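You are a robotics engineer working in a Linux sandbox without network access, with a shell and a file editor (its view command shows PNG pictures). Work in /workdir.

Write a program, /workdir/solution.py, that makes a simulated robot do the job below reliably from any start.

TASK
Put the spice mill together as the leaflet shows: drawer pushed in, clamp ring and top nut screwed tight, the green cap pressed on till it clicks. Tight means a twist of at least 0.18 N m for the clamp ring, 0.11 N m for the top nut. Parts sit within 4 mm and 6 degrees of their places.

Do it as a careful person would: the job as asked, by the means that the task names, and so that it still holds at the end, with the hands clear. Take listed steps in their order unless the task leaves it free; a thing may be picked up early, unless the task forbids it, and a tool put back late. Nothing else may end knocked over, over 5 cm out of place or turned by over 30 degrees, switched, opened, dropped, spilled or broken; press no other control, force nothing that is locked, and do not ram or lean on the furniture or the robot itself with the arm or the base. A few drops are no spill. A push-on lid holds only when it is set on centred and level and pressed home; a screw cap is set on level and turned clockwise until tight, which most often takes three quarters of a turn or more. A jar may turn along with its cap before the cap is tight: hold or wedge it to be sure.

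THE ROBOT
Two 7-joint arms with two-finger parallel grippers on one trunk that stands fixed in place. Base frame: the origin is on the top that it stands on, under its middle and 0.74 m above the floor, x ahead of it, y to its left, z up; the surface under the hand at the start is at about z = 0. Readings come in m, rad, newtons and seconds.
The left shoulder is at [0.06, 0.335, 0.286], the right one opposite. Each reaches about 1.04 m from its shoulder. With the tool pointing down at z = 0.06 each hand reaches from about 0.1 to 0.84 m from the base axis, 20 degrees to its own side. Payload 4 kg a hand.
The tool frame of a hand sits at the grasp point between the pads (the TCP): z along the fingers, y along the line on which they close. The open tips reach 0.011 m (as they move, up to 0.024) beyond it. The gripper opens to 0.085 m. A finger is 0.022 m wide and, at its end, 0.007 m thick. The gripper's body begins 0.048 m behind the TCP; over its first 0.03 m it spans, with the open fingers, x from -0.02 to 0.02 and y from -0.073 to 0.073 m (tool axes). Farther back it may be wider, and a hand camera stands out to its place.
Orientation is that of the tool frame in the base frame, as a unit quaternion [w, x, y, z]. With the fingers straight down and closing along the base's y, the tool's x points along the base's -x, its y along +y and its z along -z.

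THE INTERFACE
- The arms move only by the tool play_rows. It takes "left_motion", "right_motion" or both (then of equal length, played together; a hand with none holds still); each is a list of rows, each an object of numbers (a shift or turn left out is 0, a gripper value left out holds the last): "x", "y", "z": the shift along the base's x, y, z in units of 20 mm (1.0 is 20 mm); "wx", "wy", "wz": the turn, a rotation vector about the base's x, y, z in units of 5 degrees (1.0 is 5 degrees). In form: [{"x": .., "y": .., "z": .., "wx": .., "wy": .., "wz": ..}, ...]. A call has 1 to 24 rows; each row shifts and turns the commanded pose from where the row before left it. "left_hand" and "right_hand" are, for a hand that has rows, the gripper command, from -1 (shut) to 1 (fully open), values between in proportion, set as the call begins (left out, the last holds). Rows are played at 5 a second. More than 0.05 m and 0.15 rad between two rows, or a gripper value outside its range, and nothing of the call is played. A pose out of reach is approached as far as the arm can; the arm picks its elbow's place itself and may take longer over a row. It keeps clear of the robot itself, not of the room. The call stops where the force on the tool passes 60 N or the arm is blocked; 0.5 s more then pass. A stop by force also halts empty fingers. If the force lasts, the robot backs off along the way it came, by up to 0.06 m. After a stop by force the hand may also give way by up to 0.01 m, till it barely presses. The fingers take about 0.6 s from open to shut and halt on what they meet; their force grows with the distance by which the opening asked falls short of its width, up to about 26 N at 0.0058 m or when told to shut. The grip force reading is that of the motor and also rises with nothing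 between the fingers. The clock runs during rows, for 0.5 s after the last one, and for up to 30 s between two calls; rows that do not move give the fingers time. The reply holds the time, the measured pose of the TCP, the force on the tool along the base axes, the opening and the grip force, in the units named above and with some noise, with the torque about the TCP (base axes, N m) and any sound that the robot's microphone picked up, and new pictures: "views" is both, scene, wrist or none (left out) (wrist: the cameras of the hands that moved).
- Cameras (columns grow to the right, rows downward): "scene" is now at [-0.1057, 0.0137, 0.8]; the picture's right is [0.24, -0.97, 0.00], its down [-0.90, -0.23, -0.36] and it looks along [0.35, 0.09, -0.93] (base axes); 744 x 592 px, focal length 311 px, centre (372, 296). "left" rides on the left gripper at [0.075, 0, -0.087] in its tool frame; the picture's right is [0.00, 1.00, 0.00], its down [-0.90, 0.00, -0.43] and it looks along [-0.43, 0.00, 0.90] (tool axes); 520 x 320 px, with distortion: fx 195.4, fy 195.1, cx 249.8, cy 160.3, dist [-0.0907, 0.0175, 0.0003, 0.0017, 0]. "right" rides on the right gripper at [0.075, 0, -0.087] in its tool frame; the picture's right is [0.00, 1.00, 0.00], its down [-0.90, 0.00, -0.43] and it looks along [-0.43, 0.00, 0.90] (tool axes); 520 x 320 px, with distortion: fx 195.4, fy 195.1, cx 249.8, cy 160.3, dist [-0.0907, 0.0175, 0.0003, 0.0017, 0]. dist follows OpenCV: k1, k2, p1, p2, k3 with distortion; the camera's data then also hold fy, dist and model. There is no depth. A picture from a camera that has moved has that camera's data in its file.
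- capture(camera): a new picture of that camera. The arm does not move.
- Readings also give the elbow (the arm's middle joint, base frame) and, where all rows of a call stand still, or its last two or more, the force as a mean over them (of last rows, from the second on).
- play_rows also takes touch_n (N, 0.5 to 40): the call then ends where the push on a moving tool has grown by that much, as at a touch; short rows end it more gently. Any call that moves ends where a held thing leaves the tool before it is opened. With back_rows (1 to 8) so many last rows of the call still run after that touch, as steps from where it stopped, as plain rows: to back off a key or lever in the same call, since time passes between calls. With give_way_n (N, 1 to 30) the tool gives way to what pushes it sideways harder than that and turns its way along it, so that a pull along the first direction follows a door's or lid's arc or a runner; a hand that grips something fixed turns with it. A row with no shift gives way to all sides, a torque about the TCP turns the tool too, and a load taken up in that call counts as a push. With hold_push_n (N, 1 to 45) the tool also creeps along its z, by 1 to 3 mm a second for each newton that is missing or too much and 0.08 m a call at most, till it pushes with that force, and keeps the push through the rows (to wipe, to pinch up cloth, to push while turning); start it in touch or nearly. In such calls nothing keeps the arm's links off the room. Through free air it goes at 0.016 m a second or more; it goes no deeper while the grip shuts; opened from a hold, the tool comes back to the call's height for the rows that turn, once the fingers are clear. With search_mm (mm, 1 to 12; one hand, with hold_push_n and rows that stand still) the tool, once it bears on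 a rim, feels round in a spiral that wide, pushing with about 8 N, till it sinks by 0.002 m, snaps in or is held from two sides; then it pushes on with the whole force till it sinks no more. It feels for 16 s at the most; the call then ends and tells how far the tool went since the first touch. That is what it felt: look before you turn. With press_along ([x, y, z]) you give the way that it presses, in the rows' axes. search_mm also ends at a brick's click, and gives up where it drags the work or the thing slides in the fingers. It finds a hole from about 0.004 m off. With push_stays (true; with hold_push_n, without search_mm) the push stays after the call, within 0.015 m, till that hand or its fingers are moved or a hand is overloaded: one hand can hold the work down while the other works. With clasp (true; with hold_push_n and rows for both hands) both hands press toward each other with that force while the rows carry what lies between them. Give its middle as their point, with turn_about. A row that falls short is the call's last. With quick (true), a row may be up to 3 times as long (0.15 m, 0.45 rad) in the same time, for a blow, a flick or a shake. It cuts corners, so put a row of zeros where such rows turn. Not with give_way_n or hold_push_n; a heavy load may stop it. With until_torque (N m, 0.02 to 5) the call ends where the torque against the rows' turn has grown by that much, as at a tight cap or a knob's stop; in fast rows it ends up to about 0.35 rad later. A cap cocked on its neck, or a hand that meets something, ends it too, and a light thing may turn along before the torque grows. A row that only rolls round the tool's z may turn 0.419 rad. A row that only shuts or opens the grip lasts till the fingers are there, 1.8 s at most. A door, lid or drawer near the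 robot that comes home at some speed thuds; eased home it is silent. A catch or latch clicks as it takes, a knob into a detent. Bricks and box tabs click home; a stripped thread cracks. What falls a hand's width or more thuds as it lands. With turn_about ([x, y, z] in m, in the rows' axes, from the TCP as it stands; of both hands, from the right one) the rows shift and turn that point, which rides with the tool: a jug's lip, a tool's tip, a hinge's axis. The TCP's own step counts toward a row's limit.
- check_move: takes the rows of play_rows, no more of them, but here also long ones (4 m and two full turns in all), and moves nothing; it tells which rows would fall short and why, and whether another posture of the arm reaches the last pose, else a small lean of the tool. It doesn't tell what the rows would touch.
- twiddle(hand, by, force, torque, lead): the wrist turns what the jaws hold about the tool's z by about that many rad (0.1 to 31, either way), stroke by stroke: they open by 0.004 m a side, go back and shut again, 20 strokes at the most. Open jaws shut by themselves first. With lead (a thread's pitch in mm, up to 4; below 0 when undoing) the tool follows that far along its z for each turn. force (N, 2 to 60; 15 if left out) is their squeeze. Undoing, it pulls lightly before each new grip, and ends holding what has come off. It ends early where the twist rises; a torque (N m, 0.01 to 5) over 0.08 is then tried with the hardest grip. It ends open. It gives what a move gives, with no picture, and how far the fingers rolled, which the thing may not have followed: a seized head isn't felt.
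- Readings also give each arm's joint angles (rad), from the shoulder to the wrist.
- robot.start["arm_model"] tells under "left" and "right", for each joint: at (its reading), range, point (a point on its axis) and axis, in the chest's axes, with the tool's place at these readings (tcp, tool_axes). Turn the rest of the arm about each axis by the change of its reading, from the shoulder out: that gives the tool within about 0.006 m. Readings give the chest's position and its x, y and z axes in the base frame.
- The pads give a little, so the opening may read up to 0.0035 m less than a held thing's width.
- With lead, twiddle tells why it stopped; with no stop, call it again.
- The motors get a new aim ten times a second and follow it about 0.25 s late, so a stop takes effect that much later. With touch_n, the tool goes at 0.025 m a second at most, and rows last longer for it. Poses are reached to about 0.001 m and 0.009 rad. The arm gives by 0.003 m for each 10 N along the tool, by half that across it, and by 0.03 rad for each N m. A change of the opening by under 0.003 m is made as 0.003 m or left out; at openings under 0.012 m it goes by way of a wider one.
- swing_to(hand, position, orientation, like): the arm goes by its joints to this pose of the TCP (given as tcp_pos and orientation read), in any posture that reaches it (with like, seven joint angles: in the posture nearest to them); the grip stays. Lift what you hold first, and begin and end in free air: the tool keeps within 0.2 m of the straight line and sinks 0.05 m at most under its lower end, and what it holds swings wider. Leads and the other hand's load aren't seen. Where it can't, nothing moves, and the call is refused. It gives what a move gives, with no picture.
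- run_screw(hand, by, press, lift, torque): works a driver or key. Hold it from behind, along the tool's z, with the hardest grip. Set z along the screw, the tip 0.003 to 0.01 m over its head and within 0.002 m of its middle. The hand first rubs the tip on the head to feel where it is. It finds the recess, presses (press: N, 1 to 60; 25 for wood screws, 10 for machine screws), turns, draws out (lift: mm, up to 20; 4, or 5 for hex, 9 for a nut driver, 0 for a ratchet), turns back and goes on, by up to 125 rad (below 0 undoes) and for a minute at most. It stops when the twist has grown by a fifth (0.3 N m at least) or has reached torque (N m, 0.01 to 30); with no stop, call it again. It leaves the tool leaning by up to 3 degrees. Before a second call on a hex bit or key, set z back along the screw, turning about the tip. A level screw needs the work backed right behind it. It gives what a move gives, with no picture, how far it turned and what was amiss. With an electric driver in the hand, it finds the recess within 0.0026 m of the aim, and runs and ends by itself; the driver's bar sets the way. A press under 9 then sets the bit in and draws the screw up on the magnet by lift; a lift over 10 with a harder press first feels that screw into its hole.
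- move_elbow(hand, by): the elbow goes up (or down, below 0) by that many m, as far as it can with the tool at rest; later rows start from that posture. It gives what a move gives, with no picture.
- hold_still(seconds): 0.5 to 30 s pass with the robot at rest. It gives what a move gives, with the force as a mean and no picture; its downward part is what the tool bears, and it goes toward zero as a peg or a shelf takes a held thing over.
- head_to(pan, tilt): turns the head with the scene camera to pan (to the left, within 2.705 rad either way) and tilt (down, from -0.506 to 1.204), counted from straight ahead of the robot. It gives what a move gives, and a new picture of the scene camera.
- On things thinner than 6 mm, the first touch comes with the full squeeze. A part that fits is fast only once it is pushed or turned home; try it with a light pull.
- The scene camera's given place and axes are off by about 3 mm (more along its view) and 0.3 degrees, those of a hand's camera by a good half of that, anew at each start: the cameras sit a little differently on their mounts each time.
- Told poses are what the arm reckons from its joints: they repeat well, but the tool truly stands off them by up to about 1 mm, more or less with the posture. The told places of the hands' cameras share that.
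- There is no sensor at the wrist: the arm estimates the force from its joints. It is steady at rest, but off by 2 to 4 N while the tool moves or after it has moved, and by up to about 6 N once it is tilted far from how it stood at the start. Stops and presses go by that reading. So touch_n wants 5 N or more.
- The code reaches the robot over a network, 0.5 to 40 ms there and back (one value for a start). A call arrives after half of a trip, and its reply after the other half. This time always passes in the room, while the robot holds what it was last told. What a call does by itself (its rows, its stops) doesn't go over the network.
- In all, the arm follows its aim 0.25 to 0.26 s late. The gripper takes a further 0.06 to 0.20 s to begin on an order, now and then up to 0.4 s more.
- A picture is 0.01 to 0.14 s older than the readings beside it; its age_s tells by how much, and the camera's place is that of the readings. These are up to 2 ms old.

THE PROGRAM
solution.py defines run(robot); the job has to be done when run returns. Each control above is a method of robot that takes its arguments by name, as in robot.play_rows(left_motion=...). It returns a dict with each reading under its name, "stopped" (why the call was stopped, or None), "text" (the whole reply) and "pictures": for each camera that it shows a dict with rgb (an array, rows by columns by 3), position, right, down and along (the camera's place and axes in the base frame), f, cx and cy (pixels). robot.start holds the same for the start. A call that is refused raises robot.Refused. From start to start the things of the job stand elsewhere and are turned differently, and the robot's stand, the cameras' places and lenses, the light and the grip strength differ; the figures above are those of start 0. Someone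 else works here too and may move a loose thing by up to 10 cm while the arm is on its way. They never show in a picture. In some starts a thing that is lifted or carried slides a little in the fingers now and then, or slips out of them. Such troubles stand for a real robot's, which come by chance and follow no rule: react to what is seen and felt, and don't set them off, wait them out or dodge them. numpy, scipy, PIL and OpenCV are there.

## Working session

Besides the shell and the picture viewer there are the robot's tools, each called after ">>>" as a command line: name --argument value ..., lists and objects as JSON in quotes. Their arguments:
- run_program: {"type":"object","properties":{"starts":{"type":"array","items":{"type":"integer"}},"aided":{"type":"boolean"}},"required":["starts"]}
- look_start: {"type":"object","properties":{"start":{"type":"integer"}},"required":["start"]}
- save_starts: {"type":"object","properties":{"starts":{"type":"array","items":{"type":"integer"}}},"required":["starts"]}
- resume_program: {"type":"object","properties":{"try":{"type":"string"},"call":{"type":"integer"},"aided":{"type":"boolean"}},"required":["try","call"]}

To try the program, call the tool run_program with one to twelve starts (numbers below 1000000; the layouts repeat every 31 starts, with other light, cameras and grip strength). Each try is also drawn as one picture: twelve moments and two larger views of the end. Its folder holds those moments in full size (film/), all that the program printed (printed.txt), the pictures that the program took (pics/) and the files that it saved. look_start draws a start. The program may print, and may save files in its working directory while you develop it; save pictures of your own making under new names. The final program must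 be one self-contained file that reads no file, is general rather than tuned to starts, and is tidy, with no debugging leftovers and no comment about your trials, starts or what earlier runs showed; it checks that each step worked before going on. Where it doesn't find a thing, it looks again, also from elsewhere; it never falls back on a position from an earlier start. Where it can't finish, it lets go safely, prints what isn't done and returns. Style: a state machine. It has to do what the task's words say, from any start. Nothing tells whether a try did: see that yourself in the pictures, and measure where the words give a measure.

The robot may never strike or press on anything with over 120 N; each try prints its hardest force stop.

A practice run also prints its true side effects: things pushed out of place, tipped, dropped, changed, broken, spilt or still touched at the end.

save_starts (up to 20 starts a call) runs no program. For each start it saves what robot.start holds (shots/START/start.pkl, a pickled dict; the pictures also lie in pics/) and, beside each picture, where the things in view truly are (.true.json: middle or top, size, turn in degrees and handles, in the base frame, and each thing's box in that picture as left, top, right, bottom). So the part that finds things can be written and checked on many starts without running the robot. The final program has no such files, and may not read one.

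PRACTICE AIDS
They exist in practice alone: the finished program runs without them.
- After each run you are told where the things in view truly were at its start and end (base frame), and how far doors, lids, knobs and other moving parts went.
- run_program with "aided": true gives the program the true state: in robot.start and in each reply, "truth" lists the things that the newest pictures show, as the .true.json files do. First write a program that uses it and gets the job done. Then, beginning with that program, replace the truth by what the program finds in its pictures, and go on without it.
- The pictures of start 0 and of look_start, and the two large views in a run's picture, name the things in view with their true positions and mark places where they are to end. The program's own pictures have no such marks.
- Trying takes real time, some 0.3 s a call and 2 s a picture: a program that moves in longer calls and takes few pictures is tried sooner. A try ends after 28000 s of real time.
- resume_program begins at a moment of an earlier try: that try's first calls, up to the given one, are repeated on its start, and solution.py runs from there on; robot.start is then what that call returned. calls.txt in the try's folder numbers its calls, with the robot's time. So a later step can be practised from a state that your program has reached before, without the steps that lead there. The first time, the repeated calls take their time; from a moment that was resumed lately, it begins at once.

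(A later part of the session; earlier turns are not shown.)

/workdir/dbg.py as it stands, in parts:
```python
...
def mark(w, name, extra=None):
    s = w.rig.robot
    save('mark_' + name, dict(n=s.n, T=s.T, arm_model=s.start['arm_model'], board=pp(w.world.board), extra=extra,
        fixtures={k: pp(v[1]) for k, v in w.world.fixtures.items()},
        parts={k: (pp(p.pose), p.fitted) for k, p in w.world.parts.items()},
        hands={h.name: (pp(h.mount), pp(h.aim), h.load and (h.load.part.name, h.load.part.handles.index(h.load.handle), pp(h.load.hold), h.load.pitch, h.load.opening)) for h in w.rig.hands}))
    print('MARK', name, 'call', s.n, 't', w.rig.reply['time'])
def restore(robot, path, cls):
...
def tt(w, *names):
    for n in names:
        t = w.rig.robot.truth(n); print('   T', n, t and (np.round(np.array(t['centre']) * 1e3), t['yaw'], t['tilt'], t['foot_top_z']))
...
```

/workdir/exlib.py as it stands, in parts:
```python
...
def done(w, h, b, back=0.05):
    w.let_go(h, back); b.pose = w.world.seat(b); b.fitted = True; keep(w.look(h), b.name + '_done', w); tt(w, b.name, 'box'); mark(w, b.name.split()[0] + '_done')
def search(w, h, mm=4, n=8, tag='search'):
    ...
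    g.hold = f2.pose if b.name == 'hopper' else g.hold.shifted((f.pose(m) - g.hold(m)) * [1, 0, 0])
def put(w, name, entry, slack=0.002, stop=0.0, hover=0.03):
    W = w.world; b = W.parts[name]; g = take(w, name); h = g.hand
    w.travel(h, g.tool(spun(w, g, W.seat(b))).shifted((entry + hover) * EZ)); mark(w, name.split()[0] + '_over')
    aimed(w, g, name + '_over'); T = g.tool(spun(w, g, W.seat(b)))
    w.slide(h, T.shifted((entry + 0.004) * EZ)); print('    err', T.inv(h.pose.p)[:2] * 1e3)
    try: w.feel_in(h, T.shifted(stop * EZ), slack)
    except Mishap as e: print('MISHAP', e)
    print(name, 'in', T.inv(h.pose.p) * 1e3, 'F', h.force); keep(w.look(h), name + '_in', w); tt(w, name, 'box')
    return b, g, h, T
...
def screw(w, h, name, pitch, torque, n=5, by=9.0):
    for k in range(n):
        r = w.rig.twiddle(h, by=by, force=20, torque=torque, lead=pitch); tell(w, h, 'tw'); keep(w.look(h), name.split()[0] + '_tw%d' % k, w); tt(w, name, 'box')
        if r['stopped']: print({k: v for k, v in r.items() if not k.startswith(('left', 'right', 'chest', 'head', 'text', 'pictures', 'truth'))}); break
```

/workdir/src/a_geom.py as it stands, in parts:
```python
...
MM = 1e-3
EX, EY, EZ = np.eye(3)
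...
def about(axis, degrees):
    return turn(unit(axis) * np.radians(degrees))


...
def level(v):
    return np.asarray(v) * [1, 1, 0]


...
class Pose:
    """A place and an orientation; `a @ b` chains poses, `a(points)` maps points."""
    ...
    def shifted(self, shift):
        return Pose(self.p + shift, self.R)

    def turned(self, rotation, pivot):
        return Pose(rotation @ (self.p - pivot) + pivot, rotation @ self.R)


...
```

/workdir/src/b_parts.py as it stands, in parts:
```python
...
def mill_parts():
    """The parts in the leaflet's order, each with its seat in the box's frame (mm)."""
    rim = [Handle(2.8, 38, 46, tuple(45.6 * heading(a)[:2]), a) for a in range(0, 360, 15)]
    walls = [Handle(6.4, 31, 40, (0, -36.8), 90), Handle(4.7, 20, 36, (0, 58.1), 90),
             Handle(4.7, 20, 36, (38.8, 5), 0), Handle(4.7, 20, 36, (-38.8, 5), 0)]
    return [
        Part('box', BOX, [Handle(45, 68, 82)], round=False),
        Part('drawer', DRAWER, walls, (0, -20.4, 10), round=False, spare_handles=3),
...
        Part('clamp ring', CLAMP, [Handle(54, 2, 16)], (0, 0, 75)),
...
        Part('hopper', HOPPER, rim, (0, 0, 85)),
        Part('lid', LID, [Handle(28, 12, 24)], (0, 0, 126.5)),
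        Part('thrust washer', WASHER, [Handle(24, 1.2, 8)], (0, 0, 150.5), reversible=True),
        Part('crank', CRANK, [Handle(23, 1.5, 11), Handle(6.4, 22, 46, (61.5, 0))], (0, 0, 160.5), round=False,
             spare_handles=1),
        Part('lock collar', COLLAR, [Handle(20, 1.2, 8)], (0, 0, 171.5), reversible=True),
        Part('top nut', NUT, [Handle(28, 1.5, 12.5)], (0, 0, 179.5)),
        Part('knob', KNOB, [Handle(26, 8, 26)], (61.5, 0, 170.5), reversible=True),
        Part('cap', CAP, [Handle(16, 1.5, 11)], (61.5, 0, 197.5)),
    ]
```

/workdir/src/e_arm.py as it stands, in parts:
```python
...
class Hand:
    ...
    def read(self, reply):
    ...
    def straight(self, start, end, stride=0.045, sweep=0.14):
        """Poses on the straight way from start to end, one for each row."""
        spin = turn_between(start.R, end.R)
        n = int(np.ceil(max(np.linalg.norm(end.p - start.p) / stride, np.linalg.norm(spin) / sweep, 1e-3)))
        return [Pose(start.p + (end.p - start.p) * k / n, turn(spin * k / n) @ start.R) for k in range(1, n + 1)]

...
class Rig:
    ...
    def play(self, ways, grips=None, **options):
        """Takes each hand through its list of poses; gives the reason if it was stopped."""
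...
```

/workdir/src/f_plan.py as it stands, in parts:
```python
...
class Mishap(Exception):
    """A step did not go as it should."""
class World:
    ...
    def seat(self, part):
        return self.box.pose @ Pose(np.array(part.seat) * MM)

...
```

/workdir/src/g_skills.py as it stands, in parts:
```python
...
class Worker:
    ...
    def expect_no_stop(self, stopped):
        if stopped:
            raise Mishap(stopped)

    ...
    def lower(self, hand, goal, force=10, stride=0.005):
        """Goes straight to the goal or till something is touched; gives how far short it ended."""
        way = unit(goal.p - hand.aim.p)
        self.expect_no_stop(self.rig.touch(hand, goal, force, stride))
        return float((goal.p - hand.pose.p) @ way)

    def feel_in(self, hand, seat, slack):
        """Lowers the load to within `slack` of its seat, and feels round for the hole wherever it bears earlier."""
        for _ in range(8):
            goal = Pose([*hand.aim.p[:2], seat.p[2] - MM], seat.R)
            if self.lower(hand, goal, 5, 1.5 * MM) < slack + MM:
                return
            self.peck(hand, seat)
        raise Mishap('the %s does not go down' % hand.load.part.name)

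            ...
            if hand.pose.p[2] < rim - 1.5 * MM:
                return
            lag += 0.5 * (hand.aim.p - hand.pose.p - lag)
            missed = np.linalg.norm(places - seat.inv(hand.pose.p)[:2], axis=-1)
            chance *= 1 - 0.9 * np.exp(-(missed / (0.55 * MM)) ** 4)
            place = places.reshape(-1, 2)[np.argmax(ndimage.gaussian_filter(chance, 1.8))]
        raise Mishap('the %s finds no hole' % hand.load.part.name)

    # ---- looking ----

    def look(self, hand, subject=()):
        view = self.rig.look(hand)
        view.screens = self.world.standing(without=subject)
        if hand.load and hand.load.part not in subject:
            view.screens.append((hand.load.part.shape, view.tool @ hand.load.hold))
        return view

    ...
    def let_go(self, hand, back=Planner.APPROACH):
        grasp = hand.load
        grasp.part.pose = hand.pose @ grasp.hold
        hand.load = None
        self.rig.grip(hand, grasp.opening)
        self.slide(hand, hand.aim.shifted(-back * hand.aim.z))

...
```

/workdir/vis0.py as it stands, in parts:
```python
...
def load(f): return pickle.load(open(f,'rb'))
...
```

```bash
cd /workdir && python3 - <<'E'
s=open('src/b_parts.py').read()
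for a,b in (("(0, 0, 75))","(0, 0, 76))"),("(0, 0, 85))","(0, 0, 86))"),("126.5","126"),("150.5","150"),("160.5","158.5"),("171.5","169.5"),("179.5","177.5"),("170.5","168.5"),("197.5","195.5")): s=s.replace(a,b)
open('src/b_parts.py','w').write(s)
s=open('src/g_skills.py').read()
a=s.index("    def feel_in("); b=s.index("    # ---- looking")
s=s[:a]+'''    def feel_in(self, hand, seat, slack, twist=0):
        """Lowers the load to within `slack` of its seat, and feels round for the hole wherever it bears earlier."""
        for _ in range(8):
            goal = Pose([*hand.aim.p[:2], seat.p[2] - MM], hand.aim.R)
            if self.lower(hand, goal, 5, 1.5 * MM) < slack + MM:
                return
            self.peck(hand, seat, twist)
        raise Mishap('the %s does not go down' % hand.load.part.name)

    def peck(self, hand, seat, twist):
        """Dabs the load on a rim, each time where the hole is now likeliest, till it sinks."""
        steps = np.arange(-20, 21) * 0.2 * MM
        places = np.stack(np.meshgrid(steps, steps), -1)
        chance = (1 + ((places / [MM, 0.7 * MM]) ** 2).sum(-1) / 4) ** -3
        rim, place, lag = hand.pose.p[2], np.zeros(2), level(hand.aim.p - hand.pose.p)
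        axis = (seat @ hand.load.hold).p
        for k in range(40):
            def pose(height, degrees, place=place):
                tool = Pose(level(seat([*place, 0])) + (rim + height * MM) * EZ, seat.R)
                return tool.turned(about(EZ, degrees), axis + tool.p - seat.p).shifted(lag)

            turns = np.linspace(-twist, twist, 2 * twist // 7 + 1) * (-1) ** k
            lifted = hand.aim.shifted((rim + 2 * MM - hand.aim.p[2]) * EZ)
            way = [lifted] * 2 + hand.straight(lifted, pose(2.5, turns[0])) + [pose(2.5, turns[0]), pose(-0.5, turns[0])]
            self.expect_no_stop(self.rig.play({hand: way + [pose(-2.5, degrees) for degrees in turns]}))
            lagging = level(hand.aim.p - hand.pose.p)
            tried = place + (seat.R.T @ (lag - lagging))[:2]
            print('   peck', k, place * 1e3, tried * 1e3, round((hand.pose.p[2] - rim) * 1e3, 1), hand.force)
            if hand.pose.p[2] < rim - 1.5 * MM:
                return
            lag = (lag + lagging) / 2
            chance *= 1 - 0.9 * np.exp(-(np.linalg.norm(places - tried, axis=-1) / (0.55 * MM)) ** 4)
            place = places.reshape(-1, 2)[np.argmax(ndimage.gaussian_filter(chance, 1.8))]
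        raise Mishap('the %s finds no hole' % hand.load.part.name)

'''+s[b:]
open('src/g_skills.py','w').write(s)
s=open('exlib.py').read()
s=s.replace("stop=0.0, hover=0.03):","stop=0.0, hover=0.03, twist=0):").replace("T.shifted(stop * EZ), slack)","T.shifted(stop * EZ), slack, twist)")
s=s.replace("w.let_go(h, back); b.pose = w.world.seat(b); b.fitted = True","w.let_go(h, back); b.pose = Pose(w.world.seat(b).p, about(EZ, b.pose.yaw)); b.fitted = True")
open('exlib.py','w').write(s)
E
cat > ex.py <<'E'
def run(robot):
    t0 = time.time(); w, _ = restore(robot, '/workdir/runs/023_start10/mark_thrust_done.pkl', Dev); L, R = w.rig.hands; W = w.world
    b, g, h, T = put(w, 'crank', 0.027, slack=0.003, twist=32); tt(w, 'spindle'); done(w, h, b, 0.06)
    b, g, h, T = put(w, 'lock collar', 0.016, slack=0.003); done(w, h, b, 0.06)
    b, g, h, T = put(w, 'top nut', 0.012, slack=0.008); mark(w, 'nut_on')
    screw(w, h, 'top nut', 1, 0.18, 2, 4.0); tt(w, 'crank', 'spindle')
    print(time.time() - t0)
E
./mk
```

```text
(no output)
```

>>> resume_program --try "023_start10" --call 168 --aided true

```text
start 10: the program ran to its end; ended at 618 s after 73 calls; force stops 0; side effects: none; picture: runs/024_start10/film.png
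truly, at the start (base frame, m): spice mill box middle [0.311, 0.1, 0.053], turned 92.0 degrees; mill drawer middle [0.375, 0.387, 0.032], turned 22.0 degrees; burr ring middle [0.22, 0.309, 0.023], turned 34.0 degrees; mill spindle middle [0.39, 0.22, 0.078], turned -90.0 degrees; mill hopper middle [0.459, -0.171, 0.035], turned -78.0 degrees; hopper lid middle [0.365, -0.298, 0.024], turned -90.0 degrees; thrust washer middle [0.446, 0.282, 0.016], turned 127.0 degrees; mill crank middle [0.256, -0.201, 0.035], turned 175.0 degrees; lock collar middle [0.34, 0.29, 0.016], turned -90.0 degrees; crank knob middle [0.15, -0.108, 0.013], turned 73.0 degrees; clamp ring middle [0.165, 0.183, 0.008], turned 162.0 degrees; top nut middle [0.288, -0.148, 0.021], turned -17.0 degrees; knob cap middle [0.245, -0.313, 0.019], turned -169.0 degrees; spice mill leaflet middle [0.58, 0.26, 0.133], turned -90.0 degrees; white work board middle [0.34, 0.07, 0.012], turned -90.0 degrees
truly, at the end (base frame, m): spice mill box middle [0.311, 0.01, 0.053], turned -90.0 degrees; mill drawer middle [0.291, 0.011, 0.042], turned -90.0 degrees; mill spindle middle [0.311, 0.01, 0.132], turned -16.0 degrees; mill hopper middle [0.311, 0.011, 0.121], turned 30.0 degrees; hopper lid middle [0.312, 0.011, 0.15], turned -30.0 degrees; thrust washer middle [0.312, 0.01, 0.166], turned 119.0 degrees; mill crank middle [0.319, -0.021, 0.192], turned -76.0 degrees; lock collar middle [0.311, 0.011, 0.187], turned -44.0 degrees; crank knob middle [0.15, -0.108, 0.013], turned 73.0 degrees; top nut middle [0.311, 0.01, 0.205], turned -119.0 degrees; knob cap middle [0.245, -0.313, 0.019], turned -169.0 degrees; white work board middle [0.34, 0.07, 0.012], turned -90.0 degrees; checked towel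 middle [0.325, 0.62, 0.024], its own corners [[0.222, 0.707, 0.005], [0.299, 0.627, 0.001], [0.443, 0.628, 0.001], [0.359, 0.512, 0.002]], 16% lying open; spice mill leaflet middle [0.58, 0.26, 0.133], turned -90.0 degrees
, 0.221])
   T box (array([311.,  10.,  53.]), -90.0, 0, [0.012, 0.094])
   T spindle (array([308.,  12., 132.]), -110.0, 3, [0.066, 0.198])
   T crank (array([277.,   5., 194.]), -170.0, 5, [0.167, 0.22])
   T box (array([311.,  10.,  53.]), -90.0, 0, [0.012, 0.094])
MARK crank_done call 208 t 522.9
lock collar left seen [ 0.16 -0.49 -0.  ] 0.75 open 0.034 pitch 0
taken t 532.9 p [340.1 289.7  72.9] err [-0.1  0.1  0.3] F [-0.5 -1.3 -0.8] M [ 0.15  0.19 -0.22] op 0.0199 | 
MARK lock_over call 216 t 536.3
lock collar_over box [-0.06  0.08 -0.  ] -0.04 0.65 157
lock collar_over hold [ 0.06  0.11 21.5 ] tight [0.35 0.05 0.01] 0.46
    free [-0.83  0.77  1.2 ] [-0.74  2.12 -0.01] 0.57
   T lock collar (array([311.,  10., 232.]), -135.0, 0, [0.228, 0.236])
    err [-0.12 -0.18]
lock collar in [ 0.3  -0.04 -1.54] F [ 1.8 -1.6  1.8]
   T lock collar (array([311.,  11., 187.]), -135.0, 0, [0.183, 0.191])
   T box (array([311.,  10.,  53.]), -90.0, 0, [0.012, 0.094])
   T lock collar (array([310.,  10., 187.]), -135.0, 4, [0.182, 0.192])
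   T box (array([311.,  10.,  53.]), -90.0, 0, [0.012, 0.094])
MARK lock_done call 223 t 546.2
top nut right seen [ 0.55 -0.41 -0.01] 0.54 open 0.042 pitch 0
taken t 564.7 p [ 288.6 -148.7   72.6] err [ 0.1 -0.3  0.2] F [-0.3 -0.5 -2.5] M [ 0.17 -0.16 -0.04] op 0.0281 | 
MARK top_over call 233 t 569.4
top nut_over box [ 0.73  1.26 -0.01] -0.04 0.79 189
top nut_over hold [ 0.41  0.08 16.  ] tight [-0.84  0.08  0.01] 0.53
    free [-2.02  0.15  1.29] [ 0.23  0.94 -0.  ] 0.65
   T top nut (array([312.,   9., 240.]), -22.0, 0, [0.232, 0.249])
    err [-0.08 -0.07]
top nut in [ 0.53  0.38 -7.45] F [-0.1 -0.1  1. ]
   T top nut (array([313.,  12., 206.]), -22.0, 0, [0.197, 0.214])
   T box (array([311.,  10.,  53.]), -90.0, 0, [0.012, 0.094])
MARK nut_on call 237 t 574.4
tw t 595.6 p [311.9  11.7 220.6] err [0. 0. 0.] F [-0.1 -0.5 -0.7] M [ 0.15 -0.09  0.08] op 0.042 | fingers rolled: 3.997 | strokes: 3
   T top nut (array([310.,  12., 205.]), 109.0, 1, [0.196, 0.214])
   T box (array([311.,  10.,  53.]), -90.0, 0, [0.012, 0.094])
tw t 617.4 p [312.  12. 221.] err [0. 0. 0.] F [-1.4  0.3  0.4] M [ 0.1  -0.11  0.05] op 0.042 | fingers rolled: 3.997 | strokes: 3
   T top nut (array([311.,  10., 205.]), -119.0, 0, [0.196, 0.213])
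   T box (array([311.,  10.,  53.]), -90.0, 0, [0.012, 0.094])
   T crank (array([319., -21., 192.]), -76.0, 3, [0.167, 0.218])
   T spindle (array([311.,  10., 132.]), -16.0, 0, [0.066, 0.197])
477.8518297672272
```

```bash
cd /workdir && grep -v "T box" runs/024_start10/printed.txt | cut -c1-260 | head -50
```

```text
crank left seen [-0.13  0.4   0.01] 0.61 open 0.037 pitch 0
taken t 426.9 p [ 285.8 -203.    72.5] err [-0.2  0.2 -0.2] F [ 1.8 -1.2 -0.6] M [ 0.1   0.06 -0.14] op 0.0211 | 
MARK crank_over call 176 t 429.4
crank_over box [ 0.09 -0.12 -0.  ] -0.02 0.63 156
crank_over hold [-25.87  15.13   3.5 ] tight [ 1.02 -0.02  0.01] 0.33
    free [-0.15  0.59  1.06] [-0.65  0.02  1.02] 0.35
   T crank (array([279.,  26., 249.]), 158.0, 3, [0.224, 0.274])
    err [-0.35  0.03]
   peck 0 [0. 0.] [ 0.01 -0.4 ] 0.0 [ 0.9 -1.6  5.8]
   peck 1 [0.  0.4] [0.08 0.1 ] 0.0 [ 0.7 -1.9  3.3]
   peck 2 [-0.8  0. ] [-0.62 -0.19] -0.3 [ 1.2 -1.9  3.4]
   peck 3 [1. 0.] [1.21 0.38] -0.1 [-0.1  1.1  5.2]
   peck 4 [-0.6  0.6] [-0.48  0.8 ] -0.3 [-0.9  0.1  4.6]
   peck 5 [ 0.8 -0.4] [ 0.57 -0.68] -0.2 [ 1.1 -0.5  4.5]
   peck 6 [0.4 0.6] [0.44 1.29] -0.5 [ 0.6 -2.2  3.3]
   peck 7 [-1.2  0.2] [-1.62 -0.6 ] -0.6 [ 0.9 -0.5  5. ]
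   peck 8 [-1.2  0.4] [-0.98  0.17] -0.4 [-1.2  0.5  5.3]
   peck 9 [0.6 0.2] [-0.41  0.74] -0.5 [-0.1 -1.3  5. ]
   peck 10 [0.6 0.2] [0.86 0.16] -0.3 [ 1.1 -1.4  2.2]
   peck 11 [-0.6 -1. ] [-0.21 -0.74] -0.3 [-0.7 -2.7  3. ]
   peck 12 [ 1.4 -0.4] [ 1.07 -0.33] -0.3 [-0.6 -2.   4.9]
   peck 13 [-1.6  0.4] [-1.47  0.53] -1.1 [-0.6  0.2  3.4]
   peck 14 [0.4 0.6] [ 0.79 -0.05] -0.5 [-1.  -3.2  5.6]
   peck 15 [-0.8 -1. ] [-1.06 -1.45] -0.8 [ 0.3 -1.3  2. ]
   peck 16 [0.4 0.6] [0.37 1.08] -0.8 [-0.1 -0.1  3.2]
   peck 17 [ 1.8 -0.2] [ 1.78 -0.19] -1.0 [-0.2 -1.2  6.3]
   peck 18 [ 0.4 -1.4] [ 0.08 -1.04] -0.8 [ 0.1 -2.2  4.2]
   peck 19 [ 1.2 -1.2] [ 0.64 -1.17] -2.8 [-0.5 -3.   0.6]
   peck 0 [0. 0.] [-0.62 -0.61] -2.3 [ 1.  -2.   1.8]
   peck 0 [0. 0.] [-1.26 -0.11] -1.6 [-0.5  0.3 -0.1]
crank in [ 0.08  0.74 -2.94] F [0.2 0.3 0.7]
   T crank (array([272.,   7., 193.]), -170.0, 8, [0.164, 0.221])
   T spindle (array([308.,  12., 132.]), -110.0, 3, [0.066, 0.198])
   T crank (array([277.,   5., 194.]), -170.0, 5, [0.167, 0.22])
MARK crank_done call 208 t 522.9
lock collar left seen [ 0.16 -0.49 -0.  ] 0.75 open 0.034 pitch 0
taken t 532.9 p [340.1 289.7  72.9] err [-0.1  0.1  0.3] F [-0.5 -1.3 -0.8] M [ 0.15  0.19 -0.22] op 0.0199 | 
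MARK lock_over call 216 t 536.3
lock collar_over box [-0.06  0.08 -0.  ] -0.04 0.65 157
lock collar_over hold [ 0.06  0.11 21.5 ] tight [0.35 0.05 0.01] 0.46
    free [-0.83  0.77  1.2 ] [-0.74  2.12 -0.01] 0.57
   T lock collar (array([311.,  10., 232.]), -135.0, 0, [0.228, 0.236])
    err [-0.12 -0.18]
lock collar in [ 0.3  -0.04 -1.54] F [ 1.8 -1.6  1.8]
   T lock collar (array([311.,  11., 187.]), -135.0, 0, [0.183, 0.191])
   T lock collar (array([310.,  10., 187.]), -135.0, 4, [0.182, 0.192])
MARK lock_done call 223 t 546.2
top nut right seen [ 0.55 -0.41 -0.01] 0.54 open 0.042 pitch 0
taken t 564.7 p [ 288.6 -148.7   72.6] err [ 0.1 -0.3  0.2] F [-0.3 -0.5 -2.5] M [ 0.17 -0.16 -0.04] op 0.0281 | 
MARK top_over call 233 t 569.4
```

```bash
cd /workdir; ls; ls src runs; wc -l src/*.py dbg.py exlib.py ex.py dev.py
```

```text
dbg.py
dev.py
dv1.py
ex.py
ex1.py
ex2.py
ex3.py
ex4.py
ex5.py
ex6.py
exlib.py
fake.py
fitdim.py
kin0.py
lib0.py
mk
pics
runs
shots
show.py
solution.py
src
start0
t.py
tab.py
v1.py
vis0.py
runs:
002_start1
003_start0
004_start0
005_start0
006_start11
006_start13
007_start0
007_start11
007_start7
008_start0
008_start1
008_start13
008_start2
008_start5
008_start7
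009_start10
009_start5
010_start10
011_start10
012_start10
013_start10
014_start10
015_start10
016_start10
017_start10
018_start10
019_start10
020_start10
021_start10
022_start10
023_start10
024_start10

src:
a_geom.py
b_parts.py
c_view.py
e_arm.py
f_plan.py
g_skills.py
  250 src/a_geom.py
   97 src/b_parts.py
  162 src/c_view.py
  199 src/e_arm.py
  282 src/f_plan.py
  187 src/g_skills.py
   60 dbg.py
  123 exlib.py
    7 ex.py
   30 dev.py
 1397 total
```

```bash
cd /workdir; cat src/a_geom.py src/b_parts.py src/c_view.py
```

```text
import functools
import itertools
from dataclasses import dataclass
from enum import Enum, auto

import cv2
import numpy as np
from scipy import ndimage
from scipy.spatial.transform import Rotation

# ----------------------------------------------------------------------------
# Geometry
# ----------------------------------------------------------------------------

MM = 1e-3
EX, EY, EZ = np.eye(3)


def unit(v):
    v = np.asarray(v, float)
    return v / (np.linalg.norm(v, axis=-1, keepdims=True) + 1e-12)


def turn(vector):
    return Rotation.from_rotvec(np.array(vector, float)).as_matrix()


def about(axis, degrees):
    return turn(unit(axis) * np.radians(degrees))


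def turn_between(start, end):
    """The rotation vector that takes one orientation to another."""
    return Rotation.from_matrix(end @ start.T).as_rotvec()


def angle(a, b):
    return float(np.degrees(np.arccos(np.clip(unit(a) @ unit(b), -1, 1))))


def wrap(degrees, period=360.0):
    return (degrees + period / 2) % period - period / 2


def heading(degrees):
    return about(EZ, degrees) @ EX


def bearing(v):
    return float(np.degrees(np.arctan2(v[1], v[0])))


def frame(z, x):
    """The orientation with this z axis whose x axis lies nearest to x."""
    z = unit(z)
    x = np.asarray(x, float) - z * (z @ x)
    if np.linalg.norm(x) < 1e-6:
        return frame(z, np.roll(z, 1) + [0.1, 0.2, 0.3])
    x = unit(x)
    return np.column_stack([x, np.cross(z, x), z])


def swung(a, b):
    """The shortest rotation that takes direction a to direction b."""
    return turn(unit(np.cross(a, b)) * np.radians(angle(a, b)))


def level(v):
    return np.asarray(v) * [1, 1, 0]


def length(v):
    return float(np.linalg.norm(v))


class Pose:
    """A place and an orientation; `a @ b` chains poses, `a(points)` maps points."""

    def __init__(self, p=(0, 0, 0), R=None):
        self.p = np.array(p, float)
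        self.R = np.eye(3) if R is None else np.array(R, float)

    def __matmul__(self, other):
        return Pose(self(other.p), self.R @ other.R)

    def __call__(self, points):
        return np.asarray(points) @ self.R.T + self.p

    @property
    def inv(self):
        return Pose(-self.p @ self.R, self.R.T)

    @property
    def z(self):
        return self.R[:, 2]

    @property
    def yaw(self):
        return bearing(self.R[:, 0])

    @property
    def tilt(self):
        return angle(self.z, EZ)

    def shifted(self, shift):
        return Pose(self.p + shift, self.R)

    def turned(self, rotation, pivot):
        return Pose(rotation @ (self.p - pivot) + pivot, rotation @ self.R)


# ----------------------------------------------------------------------------
# Solids and the edges that a camera sees of them (sizes are given in mm)
# ----------------------------------------------------------------------------


def along_line(a, b, spacing):
    n = max(1, int(round(np.linalg.norm(b - a) / spacing)))
    points = a + np.outer((np.arange(n) + 0.5) / n, b - a)
    return points, np.tile(unit(b - a), (n, 1))


class Block:
    def __init__(self, xs, ys, zs):
        self.span = np.sort(np.array([xs, ys, zs], float)) * MM
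        self.middle = self.span.mean(1)
        self.half = self.span[:, 1] - self.middle
        self.corners = np.array(list(itertools.product(*self.span)))
        self.lines = [(self.corners[i], self.corners[i | bit])
                      for bit in (1, 2, 4) for i in range(8) if not i & bit]

    def distance(self, points):
        d = np.abs(points - self.middle) - self.half
        return np.maximum(np.maximum(d[..., 0], d[..., 1]), d[..., 2])

    def creases(self, spacing):
        return [along_line(a, b, spacing) for a, b in self.lines]

    def contours(self, eye, spacing):
        return []


class Lathe:
    """A turned solid, from its anticlockwise outline of (radius, height)."""

    CELL = 0.25 * MM

    def __init__(self, outline, at=(0, 0, 0), axis=EZ):
        self.outline = np.array(outline, float) * MM
        self.pose = Pose(np.array(at) * MM, frame(axis, EX))
        self.back = self.pose.inv
        self.origin = np.array([0, self.outline[:, 1].min() - 4 * MM])
        cells = (self.outline - self.origin) / self.CELL
        size = cells.max(0).astype(int) + 17
        filled = np.zeros(size[::-1], np.uint8)
        cv2.fillPoly(filled, [np.round(cells).astype(np.int32)], 1)
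        self.field = self.CELL * (ndimage.distance_transform_edt(1 - filled)
                                  - np.maximum(ndimage.distance_transform_edt(filled) - 1, 0))

    def distance(self, points):
        local = self.back(points)
        r = np.hypot(local[..., 0], local[..., 1]) / self.CELL
        z = (local[..., 2] - self.origin[1]) / self.CELL
        j = np.clip(r + 0.5, 0, self.field.shape[1] - 1).astype(int)
        i = np.clip(z + 0.5, 0, self.field.shape[0] - 1).astype(int)
        return self.field[i, j] + self.CELL * np.maximum(np.hypot(r - j, z - i) - 1, 0)

    def creases(self, spacing):
        rings = []
        for r, z in self.outline[self.outline[:, 0] > 0]:
            a = np.linspace(0, 2 * np.pi, max(6, int(2 * np.pi * r / spacing)), endpoint=False)
            c, s = np.cos(a), np.sin(a)
            rings.append((self.pose(np.column_stack([r * c, r * s, z + 0 * a])),
                          np.column_stack([-s, c, 0 * a]) @ self.pose.R.T))
        return rings

    def contours(self, eye, spacing):
        eye = self.back(eye)
        far, towards = np.hypot(eye[0], eye[1]) + 1e-9, np.arctan2(eye[1], eye[0])
        lines = []
        for (r0, z0), (r1, z1) in zip(self.outline, np.roll(self.outline, -1, 0)):
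            if z1 - z0 < 1.5 * MM:
                continue
            cosine = (r0 + (r1 - r0) / (z1 - z0) * (eye[2] - z0)) / far
            if abs(cosine) < 1:
                for a in towards + np.arccos(cosine) * np.array([-1, 1]):
                    ends = self.pose([[r * np.cos(a), r * np.sin(a), z] for r, z in ((r0, z0), (r1, z1))])
                    lines.append(along_line(*ends, spacing))
        return lines


class Shape:
    """A rigid thing made of solids."""

    def __init__(self, *solids):
        self.solids = solids
        self.crease_cache = {}
        self.points = self.creases(4 * MM)[0]
        self.low, self.high = self.points.min(0), self.points.max(0)
        self.middle = (self.low + self.high) / 2
        self.radius = float(np.linalg.norm(self.points - self.middle, axis=1).max())

    def distance(self, points):
        return np.min([solid.distance(points) for solid in self.solids], axis=0)

    def gap(self, points, most):
        """The least distance to these points, as far as it is under `most`."""
        near = points[((points > self.low - most) & (points < self.high + most)).all(1)]
        return min(most, self.distance(near).min()) if len(near) else most

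    def creases(self, spacing):
        if spacing not in self.crease_cache:
            pieces = [piece for solid in self.solids for piece in solid.creases(spacing)]
            self.crease_cache[spacing] = [np.vstack(part) for part in zip(*pieces)]
        return self.crease_cache[spacing]

    def hides(self, points, eye):
        """Which points, in its own frame, this thing covers as seen from the eye."""
        rays = unit(eye - points)
        nearest = np.einsum('ij,ij->i', self.middle - points, rays)
        miss = np.linalg.norm(points + rays * nearest[:, None] - self.middle, axis=1)
        gone = np.maximum(nearest - self.radius, 0.6 * MM)
        hidden = np.zeros(len(points), bool)
        live = np.flatnonzero(miss < self.radius)
        steps = np.arange(8)
        stride = np.full(len(points), 0.5 * MM)
        while len(live):
            t = gone[live, None] + stride[live, None] * steps
            depth = self.distance(points[live, None] + t[..., None] * rays[live, None])
            hidden[live] = (depth < -0.2 * MM).any(1)
            gone[live] = t[:, -1] + np.maximum(depth[:, -1], stride[live])
            stride[live] = np.minimum(stride[live] * 2, 3 * MM)
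            live = live[~hidden[live] & (gone[live] < nearest[live] + self.radius)]
        return hidden

    def edges(self, eye, spacing):
        """Points and tangents, in its own frame, of the edges in sight from the eye."""
        spacing = 2.0 ** (round(2 * np.log2(spacing)) / 2)
        pieces = [self.creases(spacing)] + [c for s in self.solids for c in s.contours(eye, spacing)]
        points, tangents = (np.vstack(part) for part in zip(*pieces))
        seen = ~self.hides(points, eye)
        return points[seen], tangents[seen]


def gap_between(shape, pose, other, other_pose, most):
    relation = other_pose.inv @ pose
    middle = relation(shape.middle)
    if length(middle - np.clip(middle, other.low, other.high)) > shape.radius + most:
        return most
    return min(other.gap(relation(shape.points), most), shape.gap(relation.inv(other.points), most))


# ----------------------------------------------------------------------------
# The mill's parts, each with its origin under its axis
# ----------------------------------------------------------------------------


def ring(bore, radius, height):
    return Shape(Lathe([(bore, 0), (radius, 0), (radius, height), (bore, height)]))


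BOX = Shape(Block((-64, 64), (-64, 64), (0, 8)), Block((-60, 60), (-60, 60), (52, 66)),
            Block((-54, -43.5), (-54, 54), (8, 52)), Block((43.5, 54), (-54, 54), (8, 52)),
            Block((-54, 54), (44, 54), (8, 52)),
            Lathe([(18.8, 66), (22.5, 66), (22.5, 82), (18.8, 82)]))
DRAWER = Shape(Block((-49, 49), (-40, -33.6), (0, 40)), Block((-36.5, 36.5), (-33.6, 55.7), (0, 4)),
               Block((-41.2, -36.5), (-33.6, 60.5), (0, 36)), Block((36.5, 41.2), (-33.6, 60.5), (0, 36)),
               Block((-41.2, 41.2), (55.7, 60.5), (0, 36)),
               Lathe([(0, 0), (3.5, 0), (3.5, 10.5), (8.4, 10.5), (8.4, 19.5), (0, 19.5)], (0, -40, 21), -EY))
BURR = ring(14.4, 18, 22)
CLAMP = Shape(Lathe([(23, 0), (27, 0), (27, 16), (15, 16), (15, 13), (23, 13)]))
SPINDLE = Shape(Lathe([(0, 0), (2.8, 0), (2.8, 10), (11.5, 10), (11.5, 14), (7, 32), (5.5, 32), (5.5, 104.5),
                       (3.9, 104.5), (3.9, 113.5), (2.9, 113.5), (2.9, 131), (0, 131)]))
HOPPER = Shape(Lathe([(28, 0), (30.6, 0), (30.6, 6.5), (47, 37.5), (47, 46), (44.2, 46), (44.2, 37),
                      (15.3, 7.7), (15.3, 6), (28, 6)]))
LID = Shape(Lathe([(5.9, 0), (43, 0), (43, 4.5), (48, 4.5), (48, 10), (14, 10), (14, 24), (5.9, 24)]))
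WASHER = ring(6.1, 12, 8)
CRANK = Shape(Lathe([(3.8, 0), (11.5, 0), (11.5, 11), (3.8, 11)]), Block((8, 55), (-7.1, 7.1), (0, 5.5)),
              Lathe([(0, 0), (10.5, 0), (10.5, 10), (3.2, 10), (3.2, 46), (0, 46)], (61.5, 0, 0)))
COLLAR = ring(3.5, 10, 8)
NUT = Shape(Lathe([(3, 0), (14, 0), (14, 12.5), (10, 17), (0, 17), (0, 12), (3, 12)]))
KNOB = ring(4, 13, 26)
CAP = Shape(Lathe([(3.2, 0), (8, 0), (8, 11), (6, 13), (0, 13), (0, 9), (3.2, 9)]))
HOLDER = ring(9, 15, 20)
BOARD = Shape(Block((-140, 140), (-420, 420), (0, 12)))
BOARD_TOP = BOARD.high[2]
LEAFLET = Shape(Block((-3, 0), (-210, 210), (0, 300)))


@dataclass(frozen=True)
class Handle:
    """A stretch of a part that the pads can take, between two heights (mm).

    It is round, or with `wall` a wall whose faces look that way (degrees).
    """
    width: float
    low: float
    high: float
    at: tuple = (0, 0)
    wall: float = None

    def point(self, height):
        return np.array([*self.at, height]) * MM


@dataclass(eq=False)
class Part:
    name: str
    shape: Shape
    handles: list
    seat: tuple = (0, 0, 0)
    round: bool = True
    reversible: bool = False
    spare_handles: int = 0
    pose: Pose = None
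    fitted: bool = False

    @property
    def middle(self):
        return self.pose(self.shape.middle)

    @property
    def fitting_handles(self):
        return self.handles[:len(self.handles) - self.spare_handles]


def mill_parts():
    """The parts in the leaflet's order, each with its seat in the box's frame (mm)."""
    rim = [Handle(2.8, 38, 46, tuple(45.6 * heading(a)[:2]), a) for a in range(0, 360, 15)]
    walls = [Handle(6.4, 31, 40, (0, -36.8), 90), Handle(4.7, 20, 36, (0, 58.1), 90),
             Handle(4.7, 20, 36, (38.8, 5), 0), Handle(4.7, 20, 36, (-38.8, 5), 0)]
    return [
        Part('box', BOX, [Handle(45, 68, 82)], round=False),
        Part('drawer', DRAWER, walls, (0, -20.4, 10), round=False, spare_handles=3),
        Part('burr ring', BURR, [Handle(36, 8, 22)], (0, 0, 66), reversible=True),
        Part('clamp ring', CLAMP, [Handle(54, 2, 16)], (0, 0, 76)),
        Part('spindle', SPINDLE, [Handle(11, 80, 104)], (0, 0, 54)),
        Part('hopper', HOPPER, rim, (0, 0, 86)),
        Part('lid', LID, [Handle(28, 12, 24)], (0, 0, 126)),
        Part('thrust washer', WASHER, [Handle(24, 1.2, 8)], (0, 0, 150), reversible=True),
        Part('crank', CRANK, [Handle(23, 1.5, 11), Handle(6.4, 22, 46, (61.5, 0))], (0, 0, 158.5), round=False,
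             spare_handles=1),
        Part('lock collar', COLLAR, [Handle(20, 1.2, 8)], (0, 0, 169.5), reversible=True),
        Part('top nut', NUT, [Handle(28, 1.5, 12.5)], (0, 0, 177.5)),
        Part('knob', KNOB, [Handle(26, 8, 26)], (61.5, 0, 168.5), reversible=True),
        Part('cap', CAP, [Handle(16, 1.5, 11)], (61.5, 0, 195.5)),
    ]


# ----------------------------------------------------------------------------
# Pictures and fitting shapes to them
# ----------------------------------------------------------------------------

INDEPENDENT_EDGES = 60


class View:
    """A picture with its camera's pose, and the things known to be in its way."""

    def __init__(self, picture, camera=None):
        self.rgb = cv2.GaussianBlur(np.asarray(picture['rgb'], np.float32), (0, 0), 0.6)
        self.size = np.array(self.rgb.shape[1::-1])
        self.camera = camera or told_camera(picture)
        self.focal = np.array([picture['f'], picture.get('fy', picture['f'])])
        self.centre = np.array([picture['cx'], picture['cy']])
        self.dist = np.asarray(picture.get('dist', np.zeros(5)), float)
        self.clear = np.ones(self.rgb.shape[:2], bool)
        self.screens = []
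        self.tool = None
        self.directions = None

    def pixels(self, points):
        local = (np.asarray(points) - self.camera.p) @ self.camera.R
        depth = np.maximum(local[..., 2], 1e-4)
        x, y = np.clip(local[..., 0] / depth, -3, 3), np.clip(local[..., 1] / depth, -3, 3)
        k1, k2, p1, p2, k3 = self.dist
        r2 = x * x + y * y
        scale = 1 + r2 * (k1 + r2 * (k2 + r2 * k3))
        bent = np.stack([x * scale + 2 * p1 * x * y + p2 * (r2 + 2 * x * x),
                         y * scale + p1 * (r2 + 2 * y * y) + 2 * p2 * x * y], -1)
        return bent * self.focal + self.centre

    def mask(self, bodies):
        """Leaves out what these convex bodies, each given by its corners, cover."""
        covered = np.zeros(self.clear.shape, np.uint8)
        for corners in bodies:
            cv2.fillConvexPoly(covered, cv2.convexHull(np.round(self.pixels(corners)).astype(np.int32)), 1)
        self.clear &= cv2.dilate(covered, np.ones((3, 3), np.uint8)) == 0

    def shows(self, uv, border=2):
        inside = ((uv >= border) & (uv <= self.size - 1 - border)).all(-1)
        return inside & self.lookup(self.clear, uv)

    def lookup(self, image, uv):
        cell = np.clip(uv + 0.5, 0, self.size - 1).astype(int)
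        return image[cell[..., 1], cell[..., 0]]

    def sample(self, uv, image=None):
        uv = np.asarray(uv, np.float32)
        return cv2.remap(self.rgb if image is None else image, uv[..., 0], uv[..., 1],
                         cv2.INTER_LINEAR, borderMode=cv2.BORDER_REPLICATE)

    def metres_per_pixel(self, point):
        return float(np.linalg.norm(point - self.camera.p) / self.focal[0])

    def unscreened(self, points):
        free = np.ones(len(points), bool)
        for shape, pose in self.screens:
            back = pose.inv
            free &= ~shape.hides(back(points), back(self.camera.p))
        return free

    def edges(self, shape, pose, pitch=2.5):
        """The shape's edges that this picture should show, about `pitch` pixels apart."""
        middle = pose(shape.middle)
        spacing = max(pitch * self.metres_per_pixel(middle), shape.radius / 30)
        points, tangents = shape.edges(pose.inv(self.camera.p), spacing)
        placed = pose(points)
        keep = self.shows(self.pixels(placed)) & self.unscreened(placed)
        return points[keep], tangents[keep]

    def normals(self, points, tangents):
        uv = self.pixels(points)
        run = unit(self.pixels(points + 0.1 * MM * tangents) - uv)
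        return uv, np.column_stack([-run[:, 1], run[:, 0]])

    def nearest_edges(self, uv, normals, reach):
        """For each pixel, how far along its normal the likeliest edge lies, and how clear it is."""
        offsets = np.arange(-np.ceil(2 * reach) - 1.5, np.ceil(2 * reach) + 1.6, 0.5)
        line = uv[:, None] + offsets[:, None] * normals[:, None]
        side = np.column_stack([normals[:, 1], -normals[:, 0]])[:, None]
        profile = (self.sample(line - side) + self.sample(line) + self.sample(line + side)) / 3
        slope = np.linalg.norm(profile[:, 2:] - profile[:, :-2], axis=2)
        contrast = slope / (profile[:, 1:-1].mean(2) + 40)
        before, here, after = slope[:, :-2], slope[:, 1:-1], slope[:, 2:]
        clarity = contrast[:, 1:-1] ** 2 / (contrast[:, 1:-1] ** 2 + 0.06 ** 2)
        clarity *= (here >= before) & (here > after)
        places = offsets[2:-2] + 0.25 * (after - before) / np.maximum(2 * here - before - after, 1e-6)
        best = np.argmax(clarity * np.exp(-0.5 * (offsets[2:-2] / reach) ** 2), axis=1)
        rows = np.arange(len(uv))
        return np.where(clarity[rows, best] > 0, places[rows, best], 0), clarity[rows, best]

    def agreement(self, uv, normals):
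        """How well the picture's gradients line up with these normals, from -1 to 1."""
        if self.directions is None:
            gx, gy = (cv2.Sobel(self.rgb, cv2.CV_32F, *d, scale=1 / 8) for d in ((1, 0), (0, 1)))
            xx, yy, xy = (gx * gx).sum(2), (gy * gy).sum(2), (gx * gy).sum(2)
            norm = xx + yy + (0.05 * (self.rgb.mean(2) + 40)) ** 2
            self.directions = np.dstack([xx - yy, 2 * xy]) * (self.clear / norm)[..., None]
        found = self.lookup(self.directions, uv)
        nx, ny = normals[..., 0], normals[..., 1]
        return found[..., 0] * (nx * nx - ny * ny) + found[..., 1] * 2 * nx * ny


def told_camera(picture):
    axes = np.column_stack([picture['right'], picture['down'], picture['along']])
    return Pose(picture['position'], Rotation.from_matrix(axes).as_matrix())


def freedom(shift, degrees, axes=None):
    """How far a fit may stray: mm along and degrees about each of these axes."""
    axes = np.eye(3) if axes is None else axes
    spread = np.concatenate([np.broadcast_to(shift, 3) * MM, np.radians(np.broadcast_to(degrees, 3))])
    return np.kron(np.eye(2), axes.T) / spread[:, None]


@dataclass
class Fit:
    pose: Pose
    support: float = 0.0
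    samples: int = 0


def fit_shape(shape, guess, views, prior, reaches=(3, 2, 1.2, 0.8), carriers=None):
    """Pulls a shape's edges onto those in the views, held back by the prior.

    With carriers, the pose is counted from each view's own carrier (the hand that holds the thing).
    """
    pose, support, count = guess, 0.0, 0
    carriers = carriers or [Pose()] * len(views)
    for stage, reach in enumerate(reaches):
        if stage % 2 == 0:
            edges = [view.edges(shape, carrier @ pose) for view, carrier in zip(views, carriers)]
        middle = pose(shape.middle)
        rows, gaps, weights, shares = [], [], [], []
        for view, carrier, (points, tangents) in zip(views, carriers, edges):
            if len(points) < 4:
                continue
            placed = carrier(pose(points))
            uv, normals = view.normals(placed, tangents @ (carrier.R @ pose.R).T)
            gap, clarity = view.nearest_edges(uv, normals, reach)
            pull = np.column_stack([((view.pixels(placed + 0.1 * MM * axis) - uv) * normals).sum(1)
                                    for axis in carrier.R.T]) / (0.1 * MM)
            rows.append(np.hstack([pull, np.cross(pose(points) - middle, pull)]))
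            gaps.append(gap)
            weights.append(clarity)
            shares.append(np.full(len(gap), min(1, INDEPENDENT_EDGES / len(gap))))
        if not rows:
            return Fit(guess)
        rows, gaps, weights = np.vstack(rows), np.concatenate(gaps), np.concatenate(weights)
        strayed = np.concatenate([middle - guess(shape.middle), turn_between(guess.R, pose.R)])
        step = np.zeros(6)
        for _ in range(4):
            trust = np.concatenate(shares) * weights / (1 + ((gaps - rows @ step) / (0.6 * reach)) ** 2) ** 2
            step = np.linalg.solve(rows.T @ (rows * trust[:, None]) + prior.T @ prior,
                                   rows.T @ (trust * gaps) - prior.T @ prior @ strayed)
        pose = pose.turned(turn(step[3:]), middle).shifted(step[:3])
        support, count = float(np.mean(weights * np.exp(-0.5 * ((gaps - rows @ step) / 0.7) ** 2))), len(gaps)
    return Fit(pose, support, count)
```

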